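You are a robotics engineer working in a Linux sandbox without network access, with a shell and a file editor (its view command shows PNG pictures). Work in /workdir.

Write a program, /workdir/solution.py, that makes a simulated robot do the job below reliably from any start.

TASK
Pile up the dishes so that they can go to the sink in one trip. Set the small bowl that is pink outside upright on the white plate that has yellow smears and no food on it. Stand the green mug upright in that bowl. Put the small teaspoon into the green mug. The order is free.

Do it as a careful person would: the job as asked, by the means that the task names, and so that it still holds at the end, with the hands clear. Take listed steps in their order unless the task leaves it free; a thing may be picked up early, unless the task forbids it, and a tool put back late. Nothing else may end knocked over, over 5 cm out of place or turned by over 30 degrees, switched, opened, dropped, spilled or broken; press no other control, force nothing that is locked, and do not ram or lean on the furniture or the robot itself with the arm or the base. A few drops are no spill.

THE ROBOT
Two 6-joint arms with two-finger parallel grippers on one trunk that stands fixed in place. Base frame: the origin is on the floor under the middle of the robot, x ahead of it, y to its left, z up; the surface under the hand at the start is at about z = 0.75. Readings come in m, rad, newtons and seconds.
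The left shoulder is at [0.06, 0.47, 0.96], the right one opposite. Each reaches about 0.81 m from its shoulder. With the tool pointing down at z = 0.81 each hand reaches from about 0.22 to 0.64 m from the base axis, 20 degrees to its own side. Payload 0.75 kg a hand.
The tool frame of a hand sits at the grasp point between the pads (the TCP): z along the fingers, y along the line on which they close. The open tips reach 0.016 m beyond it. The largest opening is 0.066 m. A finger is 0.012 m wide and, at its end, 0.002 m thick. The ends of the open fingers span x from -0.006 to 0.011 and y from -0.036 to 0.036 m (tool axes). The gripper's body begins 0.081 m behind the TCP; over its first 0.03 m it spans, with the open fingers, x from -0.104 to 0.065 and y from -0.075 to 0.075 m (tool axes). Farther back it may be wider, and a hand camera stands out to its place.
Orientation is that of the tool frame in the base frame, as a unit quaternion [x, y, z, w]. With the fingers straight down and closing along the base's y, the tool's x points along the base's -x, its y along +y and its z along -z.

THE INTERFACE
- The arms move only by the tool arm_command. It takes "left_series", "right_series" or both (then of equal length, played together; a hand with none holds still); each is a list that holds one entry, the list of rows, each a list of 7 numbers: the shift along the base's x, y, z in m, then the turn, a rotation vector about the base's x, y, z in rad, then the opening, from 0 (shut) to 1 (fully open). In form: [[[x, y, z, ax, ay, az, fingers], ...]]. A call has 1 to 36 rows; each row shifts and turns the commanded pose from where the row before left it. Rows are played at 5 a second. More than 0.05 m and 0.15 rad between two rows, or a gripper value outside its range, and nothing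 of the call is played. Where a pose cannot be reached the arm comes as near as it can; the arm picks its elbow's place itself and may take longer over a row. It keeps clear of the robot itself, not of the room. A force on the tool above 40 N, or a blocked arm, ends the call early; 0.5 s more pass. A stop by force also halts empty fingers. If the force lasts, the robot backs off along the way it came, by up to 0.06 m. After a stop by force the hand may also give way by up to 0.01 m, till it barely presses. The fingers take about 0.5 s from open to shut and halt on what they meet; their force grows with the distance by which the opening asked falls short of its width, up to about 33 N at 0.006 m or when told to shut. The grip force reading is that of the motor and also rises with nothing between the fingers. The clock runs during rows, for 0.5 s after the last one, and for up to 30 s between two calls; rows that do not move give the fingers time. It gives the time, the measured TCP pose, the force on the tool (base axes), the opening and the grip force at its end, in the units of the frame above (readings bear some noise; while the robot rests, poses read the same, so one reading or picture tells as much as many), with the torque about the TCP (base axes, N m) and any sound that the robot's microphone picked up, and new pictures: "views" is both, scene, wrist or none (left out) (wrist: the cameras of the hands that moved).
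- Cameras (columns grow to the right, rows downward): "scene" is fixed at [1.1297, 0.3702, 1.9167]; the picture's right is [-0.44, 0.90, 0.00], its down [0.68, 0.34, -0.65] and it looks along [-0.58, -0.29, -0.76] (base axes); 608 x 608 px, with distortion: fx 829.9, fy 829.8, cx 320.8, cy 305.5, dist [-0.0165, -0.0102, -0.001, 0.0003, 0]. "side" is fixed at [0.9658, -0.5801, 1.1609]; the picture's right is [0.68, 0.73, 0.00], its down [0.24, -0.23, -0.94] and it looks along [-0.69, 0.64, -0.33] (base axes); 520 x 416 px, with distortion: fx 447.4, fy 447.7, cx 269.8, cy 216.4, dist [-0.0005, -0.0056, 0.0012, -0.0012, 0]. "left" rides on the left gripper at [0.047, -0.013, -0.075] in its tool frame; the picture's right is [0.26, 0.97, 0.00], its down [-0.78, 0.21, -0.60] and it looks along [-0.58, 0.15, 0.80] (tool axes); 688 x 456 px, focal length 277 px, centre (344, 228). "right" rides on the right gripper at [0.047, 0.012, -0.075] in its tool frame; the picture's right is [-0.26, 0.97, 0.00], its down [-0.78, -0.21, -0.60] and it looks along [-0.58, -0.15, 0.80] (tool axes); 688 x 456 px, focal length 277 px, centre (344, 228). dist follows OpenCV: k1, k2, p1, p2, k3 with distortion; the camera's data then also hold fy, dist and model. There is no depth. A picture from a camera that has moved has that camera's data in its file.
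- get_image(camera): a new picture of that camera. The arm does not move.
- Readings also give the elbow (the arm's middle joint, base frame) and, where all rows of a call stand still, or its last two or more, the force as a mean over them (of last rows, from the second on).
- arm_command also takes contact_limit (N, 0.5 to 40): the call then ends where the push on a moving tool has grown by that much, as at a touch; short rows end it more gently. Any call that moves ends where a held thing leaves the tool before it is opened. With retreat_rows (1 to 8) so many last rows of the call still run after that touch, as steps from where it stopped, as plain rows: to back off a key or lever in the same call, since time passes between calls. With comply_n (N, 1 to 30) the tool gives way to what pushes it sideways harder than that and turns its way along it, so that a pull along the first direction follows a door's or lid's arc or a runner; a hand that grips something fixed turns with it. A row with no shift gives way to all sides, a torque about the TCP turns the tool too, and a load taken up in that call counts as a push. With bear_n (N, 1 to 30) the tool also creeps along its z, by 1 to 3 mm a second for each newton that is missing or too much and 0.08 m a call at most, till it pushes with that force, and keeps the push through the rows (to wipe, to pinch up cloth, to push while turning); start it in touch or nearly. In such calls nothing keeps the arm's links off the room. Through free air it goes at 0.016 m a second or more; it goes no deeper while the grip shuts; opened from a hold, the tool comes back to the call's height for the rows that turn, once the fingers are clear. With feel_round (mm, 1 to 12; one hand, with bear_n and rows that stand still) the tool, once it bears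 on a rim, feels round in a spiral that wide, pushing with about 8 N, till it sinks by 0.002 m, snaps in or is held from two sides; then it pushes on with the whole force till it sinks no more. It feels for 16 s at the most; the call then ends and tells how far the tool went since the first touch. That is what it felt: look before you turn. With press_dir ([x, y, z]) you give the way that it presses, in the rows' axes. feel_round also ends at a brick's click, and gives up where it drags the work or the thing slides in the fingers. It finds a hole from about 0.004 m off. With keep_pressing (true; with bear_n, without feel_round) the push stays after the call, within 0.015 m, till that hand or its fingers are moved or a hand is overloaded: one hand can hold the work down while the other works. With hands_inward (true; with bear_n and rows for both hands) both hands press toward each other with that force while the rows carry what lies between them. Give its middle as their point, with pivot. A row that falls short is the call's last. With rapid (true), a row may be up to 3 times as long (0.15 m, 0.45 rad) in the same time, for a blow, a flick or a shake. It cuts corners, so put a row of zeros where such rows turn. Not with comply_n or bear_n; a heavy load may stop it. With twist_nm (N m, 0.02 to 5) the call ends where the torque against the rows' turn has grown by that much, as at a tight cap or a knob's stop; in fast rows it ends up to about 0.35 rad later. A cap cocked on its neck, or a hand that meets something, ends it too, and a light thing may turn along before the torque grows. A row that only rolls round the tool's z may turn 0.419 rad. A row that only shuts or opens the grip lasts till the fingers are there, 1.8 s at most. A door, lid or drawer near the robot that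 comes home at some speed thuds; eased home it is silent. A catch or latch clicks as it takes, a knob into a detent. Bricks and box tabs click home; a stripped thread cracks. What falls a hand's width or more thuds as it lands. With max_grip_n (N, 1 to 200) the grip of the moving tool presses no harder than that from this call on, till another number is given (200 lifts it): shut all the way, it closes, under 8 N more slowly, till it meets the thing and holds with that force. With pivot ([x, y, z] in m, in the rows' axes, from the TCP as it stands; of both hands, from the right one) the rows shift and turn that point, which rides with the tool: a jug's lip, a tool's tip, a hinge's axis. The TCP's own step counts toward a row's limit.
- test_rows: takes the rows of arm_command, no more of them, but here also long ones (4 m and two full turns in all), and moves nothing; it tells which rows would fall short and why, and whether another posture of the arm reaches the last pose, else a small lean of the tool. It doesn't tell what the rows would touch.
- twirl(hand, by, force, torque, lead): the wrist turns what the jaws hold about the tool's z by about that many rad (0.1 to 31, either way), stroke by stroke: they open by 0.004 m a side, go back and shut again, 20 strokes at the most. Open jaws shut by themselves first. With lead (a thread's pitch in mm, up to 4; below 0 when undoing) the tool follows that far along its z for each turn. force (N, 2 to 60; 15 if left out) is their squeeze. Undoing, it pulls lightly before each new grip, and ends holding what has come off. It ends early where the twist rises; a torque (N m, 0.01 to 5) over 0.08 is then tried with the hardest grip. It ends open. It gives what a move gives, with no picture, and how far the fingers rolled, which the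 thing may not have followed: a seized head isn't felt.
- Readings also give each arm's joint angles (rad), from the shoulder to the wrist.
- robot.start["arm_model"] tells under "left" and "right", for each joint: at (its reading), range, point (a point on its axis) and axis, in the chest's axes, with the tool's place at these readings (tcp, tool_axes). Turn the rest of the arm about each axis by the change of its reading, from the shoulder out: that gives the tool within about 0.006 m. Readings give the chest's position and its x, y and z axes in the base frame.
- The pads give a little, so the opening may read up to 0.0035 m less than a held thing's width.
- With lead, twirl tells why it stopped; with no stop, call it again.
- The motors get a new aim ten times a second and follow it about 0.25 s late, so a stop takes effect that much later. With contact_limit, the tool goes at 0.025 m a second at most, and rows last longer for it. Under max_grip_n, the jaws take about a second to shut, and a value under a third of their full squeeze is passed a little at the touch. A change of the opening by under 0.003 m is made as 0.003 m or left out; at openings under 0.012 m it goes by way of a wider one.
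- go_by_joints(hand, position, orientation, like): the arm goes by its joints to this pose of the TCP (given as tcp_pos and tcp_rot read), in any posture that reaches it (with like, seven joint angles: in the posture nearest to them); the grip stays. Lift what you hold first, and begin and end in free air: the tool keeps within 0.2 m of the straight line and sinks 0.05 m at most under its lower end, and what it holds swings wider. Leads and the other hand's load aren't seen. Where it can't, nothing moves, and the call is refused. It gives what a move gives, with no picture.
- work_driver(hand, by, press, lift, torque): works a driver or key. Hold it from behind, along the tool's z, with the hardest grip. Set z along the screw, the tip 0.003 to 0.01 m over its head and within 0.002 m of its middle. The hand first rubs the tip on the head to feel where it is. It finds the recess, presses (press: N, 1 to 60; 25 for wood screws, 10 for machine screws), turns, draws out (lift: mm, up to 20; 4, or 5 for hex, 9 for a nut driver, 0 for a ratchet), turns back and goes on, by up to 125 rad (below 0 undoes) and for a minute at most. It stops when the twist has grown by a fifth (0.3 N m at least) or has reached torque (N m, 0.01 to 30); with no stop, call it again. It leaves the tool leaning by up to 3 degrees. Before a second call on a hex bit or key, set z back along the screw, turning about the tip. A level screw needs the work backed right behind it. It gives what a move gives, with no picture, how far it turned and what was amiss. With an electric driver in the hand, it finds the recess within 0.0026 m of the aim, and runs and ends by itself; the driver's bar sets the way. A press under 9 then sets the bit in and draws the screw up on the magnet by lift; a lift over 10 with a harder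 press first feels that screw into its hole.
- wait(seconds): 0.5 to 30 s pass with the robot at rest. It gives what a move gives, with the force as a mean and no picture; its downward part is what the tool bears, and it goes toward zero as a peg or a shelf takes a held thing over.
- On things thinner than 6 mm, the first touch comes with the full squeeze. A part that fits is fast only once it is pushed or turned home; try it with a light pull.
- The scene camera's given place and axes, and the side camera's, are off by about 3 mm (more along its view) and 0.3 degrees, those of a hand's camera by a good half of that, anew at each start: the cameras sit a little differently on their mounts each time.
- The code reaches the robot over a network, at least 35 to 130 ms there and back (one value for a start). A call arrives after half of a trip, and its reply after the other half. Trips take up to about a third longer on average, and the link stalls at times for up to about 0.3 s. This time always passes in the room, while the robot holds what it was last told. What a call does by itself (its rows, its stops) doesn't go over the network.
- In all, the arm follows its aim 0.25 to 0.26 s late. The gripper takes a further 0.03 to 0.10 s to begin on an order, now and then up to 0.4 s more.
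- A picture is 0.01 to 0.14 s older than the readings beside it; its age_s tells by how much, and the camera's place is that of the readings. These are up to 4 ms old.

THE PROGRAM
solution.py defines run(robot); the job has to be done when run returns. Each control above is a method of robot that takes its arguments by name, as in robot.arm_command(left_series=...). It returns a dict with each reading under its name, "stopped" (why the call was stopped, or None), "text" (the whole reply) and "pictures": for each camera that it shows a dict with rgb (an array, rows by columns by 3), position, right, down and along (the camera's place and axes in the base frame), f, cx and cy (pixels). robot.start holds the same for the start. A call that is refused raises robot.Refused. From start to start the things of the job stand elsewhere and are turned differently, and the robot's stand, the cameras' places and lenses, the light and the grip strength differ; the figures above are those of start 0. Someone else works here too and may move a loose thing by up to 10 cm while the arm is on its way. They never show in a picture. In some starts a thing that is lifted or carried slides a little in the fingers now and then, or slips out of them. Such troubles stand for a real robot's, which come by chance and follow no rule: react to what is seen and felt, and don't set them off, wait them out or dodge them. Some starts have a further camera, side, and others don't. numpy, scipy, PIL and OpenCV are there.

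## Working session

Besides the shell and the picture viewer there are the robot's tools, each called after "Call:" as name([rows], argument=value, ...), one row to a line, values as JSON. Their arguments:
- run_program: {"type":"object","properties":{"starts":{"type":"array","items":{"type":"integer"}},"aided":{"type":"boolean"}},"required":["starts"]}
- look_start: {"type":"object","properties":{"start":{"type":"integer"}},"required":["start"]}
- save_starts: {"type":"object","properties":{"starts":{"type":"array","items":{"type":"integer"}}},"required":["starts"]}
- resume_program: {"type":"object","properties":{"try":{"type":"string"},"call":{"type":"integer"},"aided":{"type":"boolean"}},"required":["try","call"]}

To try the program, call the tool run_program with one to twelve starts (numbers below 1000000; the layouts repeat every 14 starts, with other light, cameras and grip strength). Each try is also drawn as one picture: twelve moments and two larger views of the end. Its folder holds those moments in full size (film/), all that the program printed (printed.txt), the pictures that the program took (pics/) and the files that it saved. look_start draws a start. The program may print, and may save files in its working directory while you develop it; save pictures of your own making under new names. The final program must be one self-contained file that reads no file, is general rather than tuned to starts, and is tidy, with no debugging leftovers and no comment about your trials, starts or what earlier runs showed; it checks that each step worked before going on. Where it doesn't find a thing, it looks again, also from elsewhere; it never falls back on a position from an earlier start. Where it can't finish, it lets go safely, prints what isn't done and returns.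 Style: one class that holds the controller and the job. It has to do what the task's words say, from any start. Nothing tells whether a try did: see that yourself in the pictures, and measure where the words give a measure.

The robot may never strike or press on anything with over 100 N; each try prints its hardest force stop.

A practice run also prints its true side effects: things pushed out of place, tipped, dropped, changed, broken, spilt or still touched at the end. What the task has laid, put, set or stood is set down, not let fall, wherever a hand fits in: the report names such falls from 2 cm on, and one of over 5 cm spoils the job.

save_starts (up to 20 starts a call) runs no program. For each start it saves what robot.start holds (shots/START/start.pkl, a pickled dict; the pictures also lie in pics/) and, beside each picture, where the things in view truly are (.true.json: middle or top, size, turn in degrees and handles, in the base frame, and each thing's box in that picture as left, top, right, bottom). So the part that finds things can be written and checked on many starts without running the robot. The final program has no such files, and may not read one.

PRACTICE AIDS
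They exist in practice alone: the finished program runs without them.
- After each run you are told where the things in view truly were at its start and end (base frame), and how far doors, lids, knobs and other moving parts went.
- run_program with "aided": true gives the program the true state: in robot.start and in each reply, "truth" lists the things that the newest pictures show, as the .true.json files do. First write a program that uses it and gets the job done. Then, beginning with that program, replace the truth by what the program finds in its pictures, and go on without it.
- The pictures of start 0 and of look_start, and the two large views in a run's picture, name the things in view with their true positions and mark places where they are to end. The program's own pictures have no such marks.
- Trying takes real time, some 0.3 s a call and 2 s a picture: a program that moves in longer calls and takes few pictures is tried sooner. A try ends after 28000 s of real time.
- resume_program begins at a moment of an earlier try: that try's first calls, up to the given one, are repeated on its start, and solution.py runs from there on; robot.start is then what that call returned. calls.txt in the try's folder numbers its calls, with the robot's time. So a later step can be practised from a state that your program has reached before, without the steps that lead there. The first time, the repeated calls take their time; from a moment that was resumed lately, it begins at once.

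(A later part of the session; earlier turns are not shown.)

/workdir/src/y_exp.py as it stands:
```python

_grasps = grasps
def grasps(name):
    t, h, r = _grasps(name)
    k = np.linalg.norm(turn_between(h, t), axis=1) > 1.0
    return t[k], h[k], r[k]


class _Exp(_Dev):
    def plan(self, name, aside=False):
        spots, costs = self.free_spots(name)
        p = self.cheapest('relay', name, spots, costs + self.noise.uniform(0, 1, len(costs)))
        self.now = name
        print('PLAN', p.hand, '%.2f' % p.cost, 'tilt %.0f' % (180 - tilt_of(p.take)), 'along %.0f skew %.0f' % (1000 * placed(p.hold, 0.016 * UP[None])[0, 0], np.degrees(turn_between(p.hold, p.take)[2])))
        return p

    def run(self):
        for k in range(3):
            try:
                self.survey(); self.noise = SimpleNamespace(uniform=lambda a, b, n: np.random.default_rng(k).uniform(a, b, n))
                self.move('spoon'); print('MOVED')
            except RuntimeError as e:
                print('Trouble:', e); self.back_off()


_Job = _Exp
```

```bash
cd /workdir && wc -l src/*.py && cat build.sh && cat src/a_head.py
```

```text
  125 src/a_head.py
  511 src/b_vision.py
  193 src/c_arms.py
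  722 src/d_job.py
   26 src/y_exp.py
  117 src/z_dev.py
 1694 total
#!/bin/sh
cd /workdir
case "$1" in
final) cat src/[a-d]_*.py > solution.py;;
exp) cat src/[a-d]_*.py src/z_dev.py src/y_exp.py > solution.py;;
*) cat src/[a-d]_*.py src/z_dev.py > solution.py;;
esac
python -c "import ast;ast.parse(open('solution.py').read())" && wc -l solution.py
"""Pile up the dishes: the pink bowl on the smeared plate, the green mug in the
bowl, the teaspoon in the mug.

Poses are 4x4 matrices in the base frame. A thing's frame has its origin under
its middle, z up, and x toward the mug's handle or the spoon's head.
"""
from contextlib import suppress
from types import SimpleNamespace

import cv2
import numpy as np
from scipy.linalg import block_diag
from scipy.ndimage import map_coordinates
from scipy.spatial.transform import Rotation

TABLE = 0.75
HANDS = ('left', 'right')
UP = np.array([0.0, 0.0, 1.0])
WORK_AREA = ((0.14, 0.86), (-0.66, 0.56))
SPOON_AREA = ((0.22, 0.8), (-0.55, 0.5))
LEVEL = (0.01, 0.01, 1e-5, 1e-5, 1e-5, 1e-5)

# The round things. Going outward over the rim, at radius `ring` and height
# `rim`, the picture turns to `colour`. `wall` lists heights and radii of the
# coloured outside.
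ROUND = {
    'plate': SimpleNamespace(colour='dark', ring=0.0905, rim=0.0245, radius=0.0925, height=0.028, floor=0.005, wall=None),
    'bowl': SimpleNamespace(colour='pink', ring=0.0655, rim=0.0605, radius=0.0675, height=0.062, floor=0.018, wall=np.array(
        [[0.008, 0.031], [0.014, 0.040], [0.022, 0.048], [0.030, 0.055], [0.040, 0.061], [0.050, 0.065], [0.061, 0.067]])),
    'mug': SimpleNamespace(colour='green', ring=0.0363, rim=0.0935, radius=0.039, height=0.095, floor=0.010, wall=np.array(
        [[0.003, 0.038], [0.030, 0.038], [0.050, 0.038], [0.065, 0.038], [0.080, 0.038], [0.093, 0.038]])),
    'cup': SimpleNamespace(colour='dark', ring=0.038, rim=0.091, radius=0.042, height=0.095, wall=None),
}
# The teaspoon as it lies: place along it, half width and height.
SPOON = np.array([[-0.070, 0.0, 0.004], [-0.069, 0.003, 0.004], [-0.066, 0.0045, 0.004], [-0.060, 0.0047, 0.004],
                  [-0.045, 0.004, 0.005], [-0.010, 0.0028, 0.009], [0.016, 0.002, 0.013], [0.022, 0.003, 0.012],
                  [0.027, 0.008, 0.011], [0.034, 0.0125, 0.010], [0.045, 0.0145, 0.009], [0.057, 0.012, 0.009],
                  [0.066, 0.007, 0.010], [0.070, 0.0, 0.010]])
SPOON_HEAD = np.array([0.045, 0.0, 0.009])
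# The middle of the mug's handle, as distance from the axis and height.
HANDLE = np.array([[0.046, 0.082], [0.056, 0.080], [0.065, 0.073], [0.071, 0.062],
                   [0.071, 0.050], [0.065, 0.039], [0.056, 0.032], [0.046, 0.029]])


# ------------------------------------------------------------------ geometry

def pose(position=(0.0, 0.0, 0.0), rotation=None):
    """Poses from positions and rotation matrices; both may be stacks."""
    position = np.asarray(position, float)
    rotation = np.eye(3) if rotation is None else np.asarray(rotation, float)
    out = np.zeros(np.broadcast_shapes(position.shape[:-1], rotation.shape[:-2]) + (4, 4))
    out[..., :3, :3], out[..., :3, 3], out[..., 3, 3] = rotation, position, 1.0
    return out


def turn(vector):
    """Rotation matrices from rotation vectors."""
    vector = np.asarray(vector, float)
    return Rotation.from_rotvec(vector.reshape(-1, 3)).as_matrix().reshape(vector.shape + (3,))


def about(axis, angle):
    """Rotation matrices about 'x', 'y' or 'z'."""
    return turn(np.asarray(angle, float)[..., None] * np.eye(3)['xyz'.index(axis)])


def turn_between(first, second):
    """The rotation vector, in base axes, that leads from one pose to another."""
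    return Rotation.from_matrix(second[..., :3, :3] @ np.swapaxes(first[..., :3, :3], -1, -2)).as_rotvec()


def nudged(frame, change):
    """A pose shifted by change[:3] and turned about its origin by change[3:]."""
    change = np.asarray(change, float)
    return pose(frame[..., :3, 3] + change[..., :3], turn(change[..., 3:]) @ frame[..., :3, :3])


def stepped(change):
    """Poses from shifts and from turns about x, then y, then z."""
    return pose(change[..., :3], about('z', change[..., 5]) @ about('y', change[..., 4]) @ about('x', change[..., 3]))


def shifted(frame, shift):
    return pose(frame[..., :3, 3] + shift, frame[..., :3, :3])


def placed(frame, points):
    """Points of a frame (or of a stack of frames) in base coordinates."""
    return points @ np.swapaxes(frame[..., :3, :3], -1, -2) + frame[..., None, :3, 3]


def unit(vector):
    return vector / (np.linalg.norm(vector, axis=-1, keepdims=True) + 1e-12)


def heading(angle):
    angle = np.asarray(angle, float)
    return np.stack([np.cos(angle), np.sin(angle), np.zeros_like(angle)], -1)


def grid(*axes):
    """All combinations of the given values, one per row."""
    return np.stack(np.meshgrid(*axes, indexing='ij'), -1).reshape(-1, len(axes))


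def circle(count):
    return np.arange(count) * 2 * np.pi / count


def tilt_of(frame):
    return np.degrees(np.arccos(np.clip(frame[2, 2], -1, 1)))


def yaw_of(frame):
    return np.arctan2(frame[1, 0], frame[0, 0])


def levelled(frame, height=TABLE):
    return pose((*frame[:2, 3], height), about('z', yaw_of(frame)))


def apart(first, second):
    """Level distance between the origins of two poses."""
    return np.linalg.norm(first[..., :2, 3] - second[..., :2, 3], axis=-1)
```

```bash
cd /workdir && cat src/c_arms.py
```

```text
# ---------------------------------------------------------------------- arms

SHOULDER = {'left': np.array([0.06, 0.47, 0.96]), 'right': np.array([0.06, -0.47, 0.96])}
UPPER_ARM, FOREARM, HAND, FULL_GAP = np.array([0.0595, 0.0, 0.3]), 0.3, 0.2, 0.066
CAMERA = np.array([0.047, 0.0, -0.075])
PARKED = np.array([0.0, -0.55, 1.95, 0.0, 1.74, 0.0])


def forward(hand, joints):
    """Tool poses from the angles of waist, shoulder, elbow, forearm, wrist and hand."""
    waist, shoulder, elbow, roll, wrist, spin = np.moveaxis(joints, -1, 0)
    forearm = about('z', waist) @ about('y', shoulder + elbow)
    tool = forearm @ about('z', roll) @ about('y', wrist) @ about('z', spin)
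    return pose(SHOULDER[hand] + about('z', waist) @ about('y', shoulder) @ UPPER_ARM
                + FOREARM * forearm[..., 2] + HAND * tool[..., 2], tool)


def inverse(hand, tools):
    """Joint angles for tool poses, with the elbow up and the wrist bent down."""
    x, y, z = np.moveaxis(tools[..., :3, 3] - HAND * tools[..., :3, 2] - SHOULDER[hand], -1, 0)
    upper = np.linalg.norm(UPPER_ARM)
    span = np.clip(np.sqrt(x * x + y * y + z * z), 0.05, upper + FOREARM - 0.001)
    waist, slope = np.arctan2(y, x), np.arctan2(np.hypot(x, y), z)
    shoulder = (slope - np.arccos((upper ** 2 + span ** 2 - FOREARM ** 2) / (2 * upper * span))
                - np.arctan2(UPPER_ARM[0], UPPER_ARM[2]))
    forearm = slope + np.arccos((FOREARM ** 2 + span ** 2 - upper ** 2) / (2 * FOREARM * span))
    rest = np.swapaxes(about('z', waist) @ about('y', forearm), -1, -2) @ tools[..., :3, :3]
    return np.stack([waist, shoulder, forearm - shoulder, np.arctan2(rest[..., 1, 2], rest[..., 0, 2]),
                     np.arccos(np.clip(rest[..., 2, 2], -1, 1)), np.arctan2(rest[..., 2, 1], -rest[..., 2, 0])], -1)


def wrist_reach(joints):
    """Level distance of the wrist from the shoulder."""
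    shoulder, elbow = joints[..., 1], joints[..., 2]
    return UPPER_ARM[0] * np.cos(shoulder) + UPPER_ARM[2] * np.sin(shoulder) + FOREARM * np.sin(shoulder + elbow)


def strain(joints):
    """How near postures come to the arm's limits: 0 is easy, 1 is the most to be planned for."""
    waist, shoulder, elbow, roll, wrist, spin = np.moveaxis(joints, -1, 0)
    measures = ((np.abs(waist), 1.3, 1.7), (shoulder, 1.05, 1.18), (elbow, 0.8, 0.42), (np.abs(roll), 2.0, 2.7),
                (wrist, 0.6, 0.28), (wrist, 1.85, 2.05), (np.abs(spin), 2.3, 2.8), (wrist_reach(joints), 0.24, 0.17))
    return np.max([(value - easy) / (most - easy) for value, easy, most in measures], 0).clip(0)


def stretch(joints):
    """0 for a bent arm, 1 and more for one so straight that it is clumsy and its friction reads as a large force."""
    return np.maximum(1.0 - joints[..., 2], 0.0) / 0.4


def lead(joints, sliding):
    """How far the motors' aim lies beyond the joints, against sag and against
    friction in the way (-1 to 1) in which each joint last slid."""
    reach = wrist_reach(joints)
    beyond = np.array([0.004, 0.002, 0.005, 0.003, 0.003, 0.003]) * sliding
    beyond[..., 1] += reach * (0.028 * sliding[..., 1] - 0.05)
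    return beyond


def paced(hand, path, speed):
    """A joint path cut into steps of up to `speed` metres that begin and end gently."""
    steps = np.maximum(np.linalg.norm(np.diff(forward(hand, path)[:, :3, 3], axis=0), axis=1),
                       0.25 * np.abs(np.diff(path, axis=0)).max(1))
    way = np.r_[0.0, np.cumsum(steps * (1 + stretch(path[1:]) ** 2))]
    time = np.linspace(0, 1, int(1.5 * way[-1] / speed) + 3)
    return np.stack([np.interp(way[-1] * time ** 2 * (3 - 2 * time), way, joint) for joint in path.T], -1)


def straight(start, goal, count=12):
    """Poses on the straight way from one pose to another."""
    change = np.r_[goal[:3, 3] - start[:3, 3], turn_between(start, goal)]
    return nudged(start, np.linspace(0, 1, count)[:, None] * change)


# ------------------------------------------------------------ room and grasps

# The hand as points of the tool frame: its body with camera and wrist, and its fingers.
BODY = np.r_[grid(np.linspace(-0.104, 0.065, 5), np.linspace(-0.075, 0.075, 5), [-0.081]),
             grid((-0.104, 0.075), (-0.075, 0.075), [-0.115]), grid([0.06], (-0.03, 0.03), [-0.062]),
             grid((-0.05, 0.05), (-0.05, 0.05), [-0.2])]
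FINGERS = np.r_[grid((-0.007, 0.007), (-0.025, 0.025), [0.016]), grid((-0.013, 0.013), (-0.036, 0.036), [-0.02]),
                grid((-0.02, 0.02), (-0.05, 0.05), [-0.055])]
TIPS = grid((-0.004, 0.004), (-0.5, 0.5), [0.016])
# Obstacles are upright cylinders: x, y, radius and height of the top.
TABLE_TOP = np.array([[0.0, 0.0, 9.0, TABLE]])
MAST = np.array([[0.0, 0.0, 0.07, 2.0]])
SUPPORT = {'bowl': 'plate', 'mug': 'bowl', 'spoon': 'mug'}
# The mug's handle reaches over the bowl's rim, so the mug stands off the bowl's middle.
MUG_SEAT = pose((-0.0112, 0.0, 0.0))
MOST_MOVES = 12
HOLDING_GAP = 0.0007
# Places along the spoon at which it can be pinched, and how unsafe each is.
SPOON_PINCHES = ((-0.05, -0.041, -0.033, -0.024, -0.005, 0.045), (3.0, 1.5, 0.0, 0.7, 1.0, 5.0))
WIDEST_HOLD = {'bowl': 0.018, 'mug': 0.018, 'spoon': 0.034}
HOVER = {'bowl': 0.05, 'mug': 0.05, 'spoon': 0.028}
SIDE_ON_WEIGHT = {'bowl': 0.0, 'mug': 1.5, 'spoon': 3.0}
SLIDE = {'bowl': 0.005, 'mug': 0.011}
OPEN_GAP = {'bowl': 0.05, 'mug': 0.042, 'spoon': 0.042}


def cylinders(name, frame):
    """A thing as obstacles."""
    if name == 'spoon':
        parts = np.array([[along, 0.0, 0.014, 0.012] for along in (-0.06, -0.03, 0.0, 0.03, 0.058)])
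    else:
        parts = np.array([[0.0, 0.0, ROUND[name].height, ROUND[name].radius]] + [[0.06, 0.0, 0.088, 0.018]] * (name == 'mug'))
    tops = placed(frame, parts[:, :3])
    return np.c_[tops[:, :2], parts[:, 3], tops[:, 2]]


def underside(name):
    """Points of a thing that meet an obstacle first."""
    if name == 'spoon':
        return spoon_points(SPOON[:, 0], (-1, 1))
    wall = wall_points(name, 14)[0].reshape(14, -1, 3)[:, ::3].reshape(-1, 3)
    return np.r_[wall, np.insert(HANDLE[3:], 1, 0.0, axis=1)] if name == 'mug' else wall


def gaps(points, obstacles):
    """How far points lie beside and above each obstacle."""
    beside = np.hypot(points[..., None, 0] - obstacles[:, 0], points[..., None, 1] - obstacles[:, 1]) - obstacles[:, 2]
    return beside, points[..., None, 2] - obstacles[:, 3]


def clearance(points, obstacles):
    return np.maximum(*gaps(points, obstacles)).min((-2, -1))


def rise_over(points, obstacles, margin):
    """How far each set of points has to rise to clear the obstacles by a margin."""
    beside, above = gaps(points, obstacles)
    return np.where(beside < margin, margin - above, 0.0).max((-2, -1)).clip(0)


def ramped(rises, positions, slope=1.5):
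    """Rises along a way, begun and ended early enough to be taken at a slope."""
    way = np.r_[0.0, np.cumsum(np.linalg.norm(np.diff(positions, axis=0), axis=1))]
    return (rises - slope * np.abs(way[:, None] - way)).max(1)


def grasps(name):
    """Ways to pinch a thing: tool poses in its frame before and after the fingers shut, and what each costs."""
    down = pose(rotation=about('y', np.pi))
    if name == 'spoon':
        # The light spoon turns into line with pads that come at it askew.
        along, skew, pitch, flip = grid(SPOON_PINCHES[0], np.radians(np.arange(-60, 61, 15)),
                                        np.radians(np.arange(-45, 46, 9)), (0.0, np.pi)).T
        pinch = pose(along[:, None] * (1, 0, 0) + 0.002 * UP)
        tools = pose(rotation=about('y', pitch) @ about('z', flip)) @ down @ pose((0.0, 0.0, -0.016))
        risks = ((pitch / 0.8) ** 2 + (skew / 0.45) ** 2 * np.where(along > -0.02, 3, 1) + (skew / 0.88) ** 10
                 + np.interp(along, *SPOON_PINCHES))
        return pinch @ pose(rotation=about('z', skew)) @ tools, pinch @ tools, risks
    slants = np.radians([10, 20, 30, 35, 40, 45, 50, 54])
    side, pitch, flip = grid(circle(24) if name == 'bowl' else circle(24)[4:-3], np.r_[0, slants, -slants], (0.0, np.pi)).T
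    # The more the fingers slant along the curved wall, the less deep they can lie flat on it.
    lean, deepest = (np.radians(20), 0.014) if name == 'bowl' else (0.0, 0.02)
    depth = np.minimum(deepest, np.interp(np.degrees(np.abs(pitch)), (25, 40, 50, 55), (0.02, 0.013, 0.007, 0.005)))
    rim = pose((ROUND[name].radius - 0.002, 0.0, ROUND[name].height), about('y', lean) @ about('z', np.pi / 2))
    tools = pose(rotation=about('z', side)) @ rim @ pose(-depth[:, None] * UP, about('y', pitch) @ about('z', flip)) @ down
    return tools, tools, (pitch / 0.7) ** 2 + (pitch / 0.7) ** 8


def hangs(frames):
    """Whether a spoon at these poses has its head down."""
    return frames[..., 2, 0] < -0.5


def overlap(name, hold):
    """How far the fingertips reach down over a dish's rim."""
    return ROUND[name].height - placed(hold, TIPS * (1, 0, 1))[:, 2].mean() if name in ROUND else 0.0


def raised(tools, distance):
    """Tool poses moved upward within the plane between the pads."""
    closing = tools[..., :3, 1]
    return shifted(tools, distance * unit(UP - closing * closing[..., 2:]))


def standing_off(tools):
    """Where the hand stands to look at what it is about to take or has let go."""
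    return shifted(raised(tools, 0.03), -0.04 * tools[..., :3, 2])


def resting_poses(name, support):
    """The poses in which a thing may be left on or in its support."""
    turns = pose(support[:3, 3] + ROUND[SUPPORT[name]].floor * support[:3, 2], about('z', circle(24)))
    if name != 'spoon':
        return turns @ MUG_SEAT if name == 'mug' else turns
    leans = np.radians([-18, 18])
    head_down = pose(np.c_[0.016 * np.sign(leans), 0 * leans, 0 * leans], about('y', np.pi / 2 - leans))
    return (turns[:, None] @ head_down @ pose(-SPOON[-1] * (1, 0, 1))).reshape(-1, 4, 4)
```

```bash
cd /workdir && sed -n 1,380p src/d_job.py
```

```text
# ------------------------------------------------------------------- the job

class DishPiler:
    """Sees the dishes, moves the arms and does the job.

    A step that does not go as expected raises RuntimeError; the hand then lets
    go safely and the job goes on from a fresh look at the table.
    """

    def __init__(self, robot):
        self.robot = robot
        self.joints, self.gap = {}, {}
        self.take_readings(robot.start)
        self.sliding = {hand: np.zeros(6) for hand in HANDS}
        self.beyond = {hand: lead(self.joints[hand], self.sliding[hand]) for hand in HANDS}
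        self.opening = {hand: 1.0 for hand in HANDS}
        # Where each tool truly is beside its reading, how sure that is, and in which posture it was found.
        self.error = {hand: np.r_[-0.006 * UP, 0.0, 0.0, 0.0] for hand in HANDS}
        self.doubt = {hand: np.diag(np.square([0.008] * 3 + [0.04] * 3)) for hand in HANDS}
        self.checked_at = dict(self.joints)
        self.checks = {hand: [(self.joints[hand], self.error[hand], self.doubt[hand])] for hand in HANDS}
        self.casts = {}
        self.things = {}
        self.backdrop, self.clutter = None, MAST
        self.handle_votes = np.zeros(72)
        self.held = None
        self.spoon_put = False
        self.spoon_found, self.false_spoons = None, []
        self.vain_searches, self.reseatings = 0, 0

    # ---- motion

    def take_readings(self, reply):
        for hand, side in zip(HANDS, (-1, 1)):
            self.joints[hand] = np.array(reply[hand + '_joint angles'])[[0, 1, 3, 4, 5, 6]] * (side, 1, 1, side, 1, side)
            self.gap[hand] = reply[hand + '_finger_gap']

    def tool(self, hand):
        return nudged(forward(hand, self.joints[hand]), self.error[hand])

    def solve(self, hand, tools):
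        return inverse(hand, nudged(tools, -self.error[hand]))

    def send(self, hand, moves, openings=None):
        """Play rows. False if they were cut short by a force."""
        rows = np.c_[moves, np.full(len(moves), self.opening[hand]) if openings is None else openings]
        for part in np.array_split(rows, (len(rows) + 35) // 36):
            reply = self.robot.arm_command(**{hand + '_series': [part.tolist()]})
            self.take_readings(reply)
            if reply['stopped']:
                self.beyond[hand] = np.zeros(6)
                if 'force' in reply['stopped']:
                    return False
                raise RuntimeError(f'the {hand} arm was stopped: {reply["stopped"]}')
        return True

    def set_gap(self, hand, gap, sink=0.0):
        """Open or shut the fingers gently, while the tool sinks by the given depth."""
        self.opening[hand] = gap / FULL_GAP
        for depth in (sink, sink / 2, 0.0):
            moves = np.outer((0.5, 0.5, 0.0, 0.0, 0.0), np.r_[-depth * UP, 0.0, 0.0, 0.0])
            openings = np.linspace(min(self.gap[hand] / FULL_GAP, 1.0), self.opening[hand], 5)[[1, 2, 3, 4, 4]]
            if self.send(hand, moves, openings):
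                return
        raise RuntimeError(f'the {hand} fingers are held up')

    def follow(self, hand, path, speed):
        """Go along a joint path, with the aim ahead of the joints by their sag and friction."""
        for _ in range(8):
            path = paced(hand, np.vstack([self.joints[hand], path]), speed)
            sliding = [self.sliding[hand]]
            for step in np.diff(path, axis=0):
                sliding.append(np.clip(sliding[-1] + step / 0.002, -1, 1))
            beyond = np.vstack([self.beyond[hand], lead(path, np.array(sliding))[1:]])
            self.sliding[hand], self.beyond[hand] = sliding[-1], beyond[-1]
            aims = forward(hand, path + beyond)
            moves = np.c_[np.diff(aims[:, :3, 3], axis=0), turn_between(aims[:-1], aims[1:])]
            pieces = np.maximum(np.linalg.norm(moves[:, :3], axis=1) / 0.048,
                                np.linalg.norm(moves[:, 3:], axis=1) / 0.145).astype(int) + 1
            if self.send(hand, np.repeat(moves / pieces[:, None], pieces, axis=0)):
                return
            # Only in a stretched arm can such a force be mere friction.
            if stretch(path[0]) + stretch(self.joints[hand]) == 0:
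                break
            path = path[np.linalg.norm(path[:-1] - self.joints[hand], axis=1).argmin() + 1:]
        raise RuntimeError(f'the {hand} arm is held up')

    def settle(self, hand, goal, tolerance=0.003):
        tolerance += 0.003 * stretch(self.joints[hand])
        for _ in range(3):
            tool = self.tool(hand)
            if max(np.linalg.norm(goal[:3, 3] - tool[:3, 3]), 0.12 * np.linalg.norm(turn_between(tool, goal))) < tolerance:
                return
            errors = self.solve(hand, goal) - self.joints[hand]
            self.follow(hand, self.joints[hand] + errors * (np.abs(errors) > 0.002), 0.015)

    def smooth(self, path):
        return strain(path).max() < 1.25 and np.abs(np.diff(path, axis=0)).max() < 0.6

    def glide(self, hand, goal, speed=0.015, tolerance=0.003):
        """Move the tool along a straight line."""
        path = self.solve(hand, straight(self.tool(hand), goal))
        if not self.smooth(path):
            raise RuntimeError(f'the {hand} arm cannot go straight there')
        self.follow(hand, path, speed)
        self.settle(hand, goal, tolerance)

    def travel(self, hand, goal):
        """Swing to a posture, raised by the shoulder over all that stands on the table."""
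        path = np.linspace(self.joints[hand], goal, 40)
        points = np.r_[BODY, FINGERS]
        obstacles = np.r_[self.obstacles()[1:], TABLE_TOP]
        if self.held:
            points = np.r_[points, placed(self.held.pose, underside(self.held.name))]
        else:
            obstacles[-1, 3] += 0.1
        tools = forward(hand, path)
        far = (np.linalg.norm(tools[:, :3, 3] - tools[[0, -1], None, :3, 3], axis=-1).max(1) > 0.05).any()
        lifted = path.copy()
        for _ in range(4 * far):
            tools = nudged(forward(hand, lifted), self.error[hand])
            rises = ramped(rise_over(placed(tools, points), obstacles, 0.04), tools[:, :3, 3])
            lifted[:, 1] -= rises / np.maximum(np.linalg.norm((tools[:, :3, 3] - SHOULDER[hand])[:, :2], axis=1), 0.3)
        self.follow(hand, np.vstack([lifted, goal]), 0.02 if self.held else 0.04)

    def swing(self, hand, goal):
        """Travel to a tool pose, going by the check of the hand that was made in the most similar posture."""
        joints = self.solve(hand, goal)
        self.checked_at[hand], self.error[hand], self.doubt[hand] = min(
            self.checks[hand][1:] or self.checks[hand], key=lambda check: np.linalg.norm((check[0] - joints) * (1, 1, 1, 1, 1, 0.2)))
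        self.travel(hand, self.solve(hand, goal))

    def park(self, hand):
        if np.abs(self.joints[hand] - PARKED).max() > 0.1:
            self.travel(hand, PARKED)

    def land(self, hand, expected, beyond):
        """Lower the tool in short steps till it is borne, or is `beyond` the height at which it should be.
        The push that builds up is taken off again. Gives how far above that height the tool ends."""
        heights = [self.tool(hand)[2, 3]]
        while heights[-1] > expected - beyond:
            self.follow(hand, self.solve(hand, shifted(self.tool(hand), -0.004 * UP)), 0.01)
            heights.append(self.tool(hand)[2, 3])
            steps = 2 if heights[-1] < expected + 0.007 else 4
            if len(heights) > steps and (sunk := heights[-1 - steps] - heights[-1]) < 0.0015 * steps:
                self.send(hand, np.r_[(0.004 * steps - sunk) * UP, 0.0, 0.0, 0.0][None])
                break
        return heights[-1] - expected

    # ---- seeing

    def snap(self, camera):
        view = make_view(self.robot.get_image(camera=camera)['pictures'][camera], self.casts.get(camera), camera in HANDS)
        self.casts[camera] = view.cast
        if camera in HANDS:
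            view.mount = np.linalg.inv(forward(camera, self.joints[camera])) @ view.camera
            view.camera = self.tool(camera) @ view.mount
        return view

    def standing(self):
        """The round things that are not in the hand, uppermost first."""
        return {name: self.things[name] for name in ('mug', 'bowl', 'plate')
                if name in self.things and not (self.held and self.held.name == name)}

    def stacked(self, name):
        """Whether a thing is too near the middle of its support to be beside it."""
        support = self.standing().get(SUPPORT.get(name))
        return support is not None and name in self.things and apart(self.things[name], support) < 0.085

    def uncovered(self, view, name):
        """A view without what stands or is held in front of a round thing."""
        order = ['mug', 'bowl', 'plate']
        if name == 'mug' and self.stacked(name):
            view = within_bowl(view, self.things['bowl'])
        if self.held and self.held.name in order:
            order.insert(0, order.pop(order.index(self.held.name)))
        return behind(view, {other: self.things[other] for other in order[:order.index(name)] if other in self.things})

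    def freedom(self, name, spread):
        """Spreads of a standing thing's pose; a mug in the bowl may lean."""
        if name == 'mug' and self.stacked(name):
            return np.array([0.002, 0.002, 0.001, 0.04, 0.04, 1e-5])
        return np.array([spread, spread, 1e-5, 1e-5, 1e-5, 1e-5])

    def relocate(self, view, name, area, least):
        """Search an area for a round thing and note its place; False if it does not show there."""
        view = self.uncovered(view, name)
        found = [frame for frame, score in find_round(view, name, area) if score > least]
        if name == 'plate' and not self.stacked('bowl'):
            found = [frame for frame in found for yellow, food in [plate_marks(view, frame)] if yellow > 0.02 and food < 0.1]
        if not found:
            return False
        known = self.things.get(name, found[0])
        self.things[name] = found[0] @ pose(rotation=about('z', yaw_of(known) - yaw_of(found[0])))
        if name == 'mug' and apart(known, found[0]) > (0.08 if self.stacked(name) else 0.01):
            self.handle_votes[:] = 0.0
        return True

    def seated_mug(self, *views):
        """How the mug leans in the bowl, where it can only rock about its middle,
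        and whether the views clearly favour that over the pose noted so far."""
        noted = self.things['mug']
        seat = pose(self.things['bowl'][:3, 3] + ROUND['bowl'].floor * UP, about('z', yaw_of(noted))) @ MUG_SEAT
        middle = pose(ROUND['mug'].height / 2 * UP)
        views = [self.uncovered(view, 'mug') for view in views]

        def score(frames, slack):
            return sum(2 * evidence(view, 'mug', frames, slack) if view.on_hand else evidence(view, 'mug', frames, slack // 2)
                       for view in views)

        found = best_pose(score, lambda x: nudged(seat @ middle, x) @ np.linalg.inv(middle), (0.002, 0.002, 0.001, 0.2, 0.2, 1e-5))
        return found, score(found, 4) > max(score(noted, 4) + 0.1, 0.45)

    def rest_on_support(self, view, name):
        """Slide a thing along the line of sight to the height of what it stands on, and fit it there."""
        if name == 'mug' and self.stacked(name):
            self.things[name] = self.seated_mug(view)[0]
        else:
            frame = self.things[name]
            height = TABLE + ROUND['plate'].floor * self.stacked(name)
            sight = view.camera[:3, 3] - frame[:3, 3]
            self.things[name] = shifted(frame, sight * (height - frame[2, 3]) / sight[2])
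        self.things[name] = refined(self.uncovered(view, name), name, self.things[name], self.freedom(name, 0.01))[0]

    def note_handle(self, view):
        """Turn the mug's frame toward where the views so far show its handle."""
        votes = self.handle_votes + handle_evidence(view, self.things['mug'])
        best = sum(np.roll(votes, step) for step in (-1, 0, 0, 1)).argmax()
        self.handle_votes = np.roll(votes, -best)
        self.things['mug'] = self.things['mug'] @ pose(rotation=about('z', circle(72)[best]))

    def note_spoon(self, view, area, least=0.5):
        """Note the most spoon-like thing in an area that has not turned out to be something else."""
        for frame, score in find_spoons(behind(view, self.standing(), 4), area):
            if score > least and all(np.abs(frame - false).max() > 0.15 or apart(frame, false) > 0.01 for false in self.false_spoons):
                self.things['spoon'] = self.spoon_found = frame
                return True
        return False

    def survey(self):
        """Find everything on the table with both arms out of the way."""
        for hand in HANDS:
            self.park(hand)
        view = self.snap('scene')
        for name in ('mug', 'bowl', 'plate'):
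            known = self.things.get(name)
            if known is not None and self.relocate(view, name, around(known, 0.04), 0.15):
                continue
            if not self.relocate(view, name, WORK_AREA, 0.2):
                self.things.pop(name, None)
        for name in reversed(self.standing()):
            self.rest_on_support(view, name)
        if 'mug' in self.things:
            self.note_handle(view)

        clutter, free = find_clutter(behind(view, self.standing(), 4))
        self.backdrop, self.clutter = view, np.r_[MAST, clutter]
        known = self.things.pop('spoon', None)
        if not self.note_spoon(free, SPOON_AREA) and known is not None and not self.spoon_put:
            self.note_spoon(free, around(known, 0.07), 0.2)

    def look(self, hand):
        """Fit the hand's true pose, what it holds and what stands around to the scene
        picture and the hand's own. Gives, for each camera, the round things it bears out."""
        scene, wrist = self.snap('scene'), self.snap(hand)
        read, mount = forward(hand, self.joints[hand]), wrist.mount
        moved = np.abs(self.joints[hand] - self.checked_at[hand]).max()
        doubt = self.doubt[hand] + np.diag(np.square([min(0.001 + 0.006 * moved, 0.006)] * 3
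                                                     + [min(0.01 + 0.03 * moved, 0.035)] * 3))
        error, held = self.error[hand], self.held if self.held and self.held.name in ROUND else None

        background = wrist
        if held:
            downward = np.r_[-read[2, :3] * (1, 0, 1) * SLIDE[held.name], 0.0, 0.0, 0.0]
            in_hand = np.diag(np.square([0.003, 0.002, 0.003, 0.08, 0.08, 0.05])) + np.outer(downward, downward)
            slide = searched(lambda x, slack: evidence(wrist, held.name, nudged(np.eye(4), x) @ held.pose, slack, mount),
                             np.zeros(6), in_hand)
            self.things[held.name] = nudged(read, error) @ nudged(np.eye(4), slide) @ held.pose
            background = behind(wrist, {held.name: self.things[held.name]}, 4)

        for name, frame in self.standing().items():
            if name == 'mug' and self.stacked(name) or shows(self.uncovered(scene, name), name, frame):
                continue
            if self.relocate(scene, name, around(frame, 0.13), 0.3):
                self.rest_on_support(scene, name)
        standing = self.standing()

        def agreement(errors, slack):
            cameras = nudged(read, errors) @ mount
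            return sum(evidence(background, name, np.broadcast_to(frame, cameras.shape), slack, cameras)
                       for name, frame in standing.items())

        found = searched(agreement, error, doubt)
        wrist.camera = nudged(read, found) @ mount
        if 'mug' in standing and self.stacked('mug'):
            frame, favoured = self.seated_mug(scene, background)
            if favoured:
                standing['mug'] = self.things['mug'] = frame
        names = list(standing) + ([held.name] if held else [])
        if held:
            self.things[held.name] = nudged(read, found) @ nudged(np.eye(4), slide) @ held.pose

        def sightings():
            views = [(camera, name, self.uncovered(view, name)) for camera, view in (('scene', scene), (hand, wrist)) for name in names]
            return [(camera, name, view) for camera, name, view in views if shows(view, name, self.things[name], slack=4)]

        seen = sightings()

        def state(x):
            tool = nudged(read, error + x[:6])
            frames = {name: nudged(frame, x[6 + 6 * i:12 + 6 * i]) for i, (name, frame) in enumerate(standing.items())}
            if held:
                frames[held.name] = tool @ nudged(np.eye(4), x[-6:]) @ held.pose
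            return frames, {'scene': scene.camera, hand: tool @ mount}

        def drawn(x):
            frames, cameras = state(x)
            return [(view, name, frames[name], cameras[camera]) for camera, name, view in seen]

        priors = [doubt] + [np.diag(self.freedom(name, 0.003) ** 2) for name in standing] + ([in_hand] if held else [])
        x = np.r_[found - error, np.zeros(6 * len(standing)), slide if held else []]
        if seen:
            x, covariance = fit_outlines(drawn, x, np.linalg.inv(block_diag(*priors)), (5, 4, 3, 2, 2))
            frames, cameras = state(x)
            self.things.update(frames)
            if any(camera == hand and name in standing for camera, name, _ in seen):
                self.checks[hand].append((self.joints[hand], error + x[:6], covariance[:6, :6]))
            self.checked_at[hand], self.error[hand], self.doubt[hand] = self.joints[hand], error + x[:6], covariance[:6, :6]
            if held:
                held.pose = nudged(np.eye(4), x[-6:]) @ held.pose
        wrist.camera = self.tool(hand) @ mount
        seen = sightings()
        for _, name, view in seen:
            if name == 'mug' and name in standing:
                self.note_handle(view)
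        return SimpleNamespace(hand=hand, scene=scene, wrist=wrist, anywhere={name for _, name, _ in seen},
                               in_wrist={name for camera, name, _ in seen if camera == hand})

    # ---- planning

    def obstacles(self, *leave_out):
        leave_out += (self.held.name,) if self.held else ()
        return np.concatenate([self.clutter] + [cylinders(name, frame) for name, frame in self.things.items()
                                                if name not in leave_out])

    def turn_costs(self, name, frames):
        """What speaks against the way a thing is turned in its support. The spoon should lean away from
        the mug's handle, so as not to rock the mug, and across the scene picture, so that a swing shows."""
        costs = SIDE_ON_WEIGHT[name] * np.clip(1 - side_on(self.backdrop, frames) / 0.8, 0, 1) ** 2
        if name == 'spoon':
            costs += np.interp(unit(frames[:, :3, 0] * (1, 1, 0)) @ self.things['mug'][:3, 0], (0.15, 0.75), (1.5, 0.0))
        return costs * (frames[:, 2, 3] > TABLE + 0.018)

    def hold_costs(self, hand, name, frames, holds, most=1.0):
        """What it costs to hold a thing at each of these poses in each of these ways; inf where it can't be."""
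        tools = frames[:, None] @ holds
        hanging = hangs(frames)[:, None]
        rise = 0.1 * hanging + 0.06 + 0.03 * (name == 'mug')
        stages = np.stack([tools, standing_off(tools), shifted(tools, rise[..., None] * UP)])
        joints = self.solve(hand, stages)
        strains = strain(joints).max(0)
        usable = (strains < most) & (np.ptp(joints, axis=0).max(-1) < 1.0)
        if name == 'spoon':
            usable &= ~hanging | (placed(holds, 0.016 * UP[None])[:, 0, 0] < -0.008)
        costs = np.full(usable.shape, np.inf)
        tools = tools[usable]
        fingers = self.obstacles(name, 'plate') if name == 'bowl' else self.obstacles(name)
        room = np.minimum(clearance(placed(tools, BODY), np.r_[self.obstacles(name), TABLE_TOP]),
                          clearance(placed(tools, FINGERS), fingers) + (0.025 if hanging.any() else 0.008))
        risk = 3 * np.clip((0.04 - room) / 0.028, 0, 1) ** 2 + 1.5 * unseen(self.backdrop, placed(tools, BODY)).any(-1)
        effort = 1.5 * strains ** 2 + 5 * stretch(joints).max(0) ** 2 + self.turn_costs(name, frames)[:, None]
        costs[usable] = np.where(room > 0.012, effort[usable] + risk, np.inf)
        return costs, joints[0]

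    def route(self, hand, name, hold, start, goal):
        """The joint path on which an upright thing is carried over the others to above its goal, or None."""
        swing = (yaw_of(goal @ np.linalg.inv(start)) + np.pi) % (2 * np.pi) - np.pi
        share = np.linspace(0, 1, 30)
```

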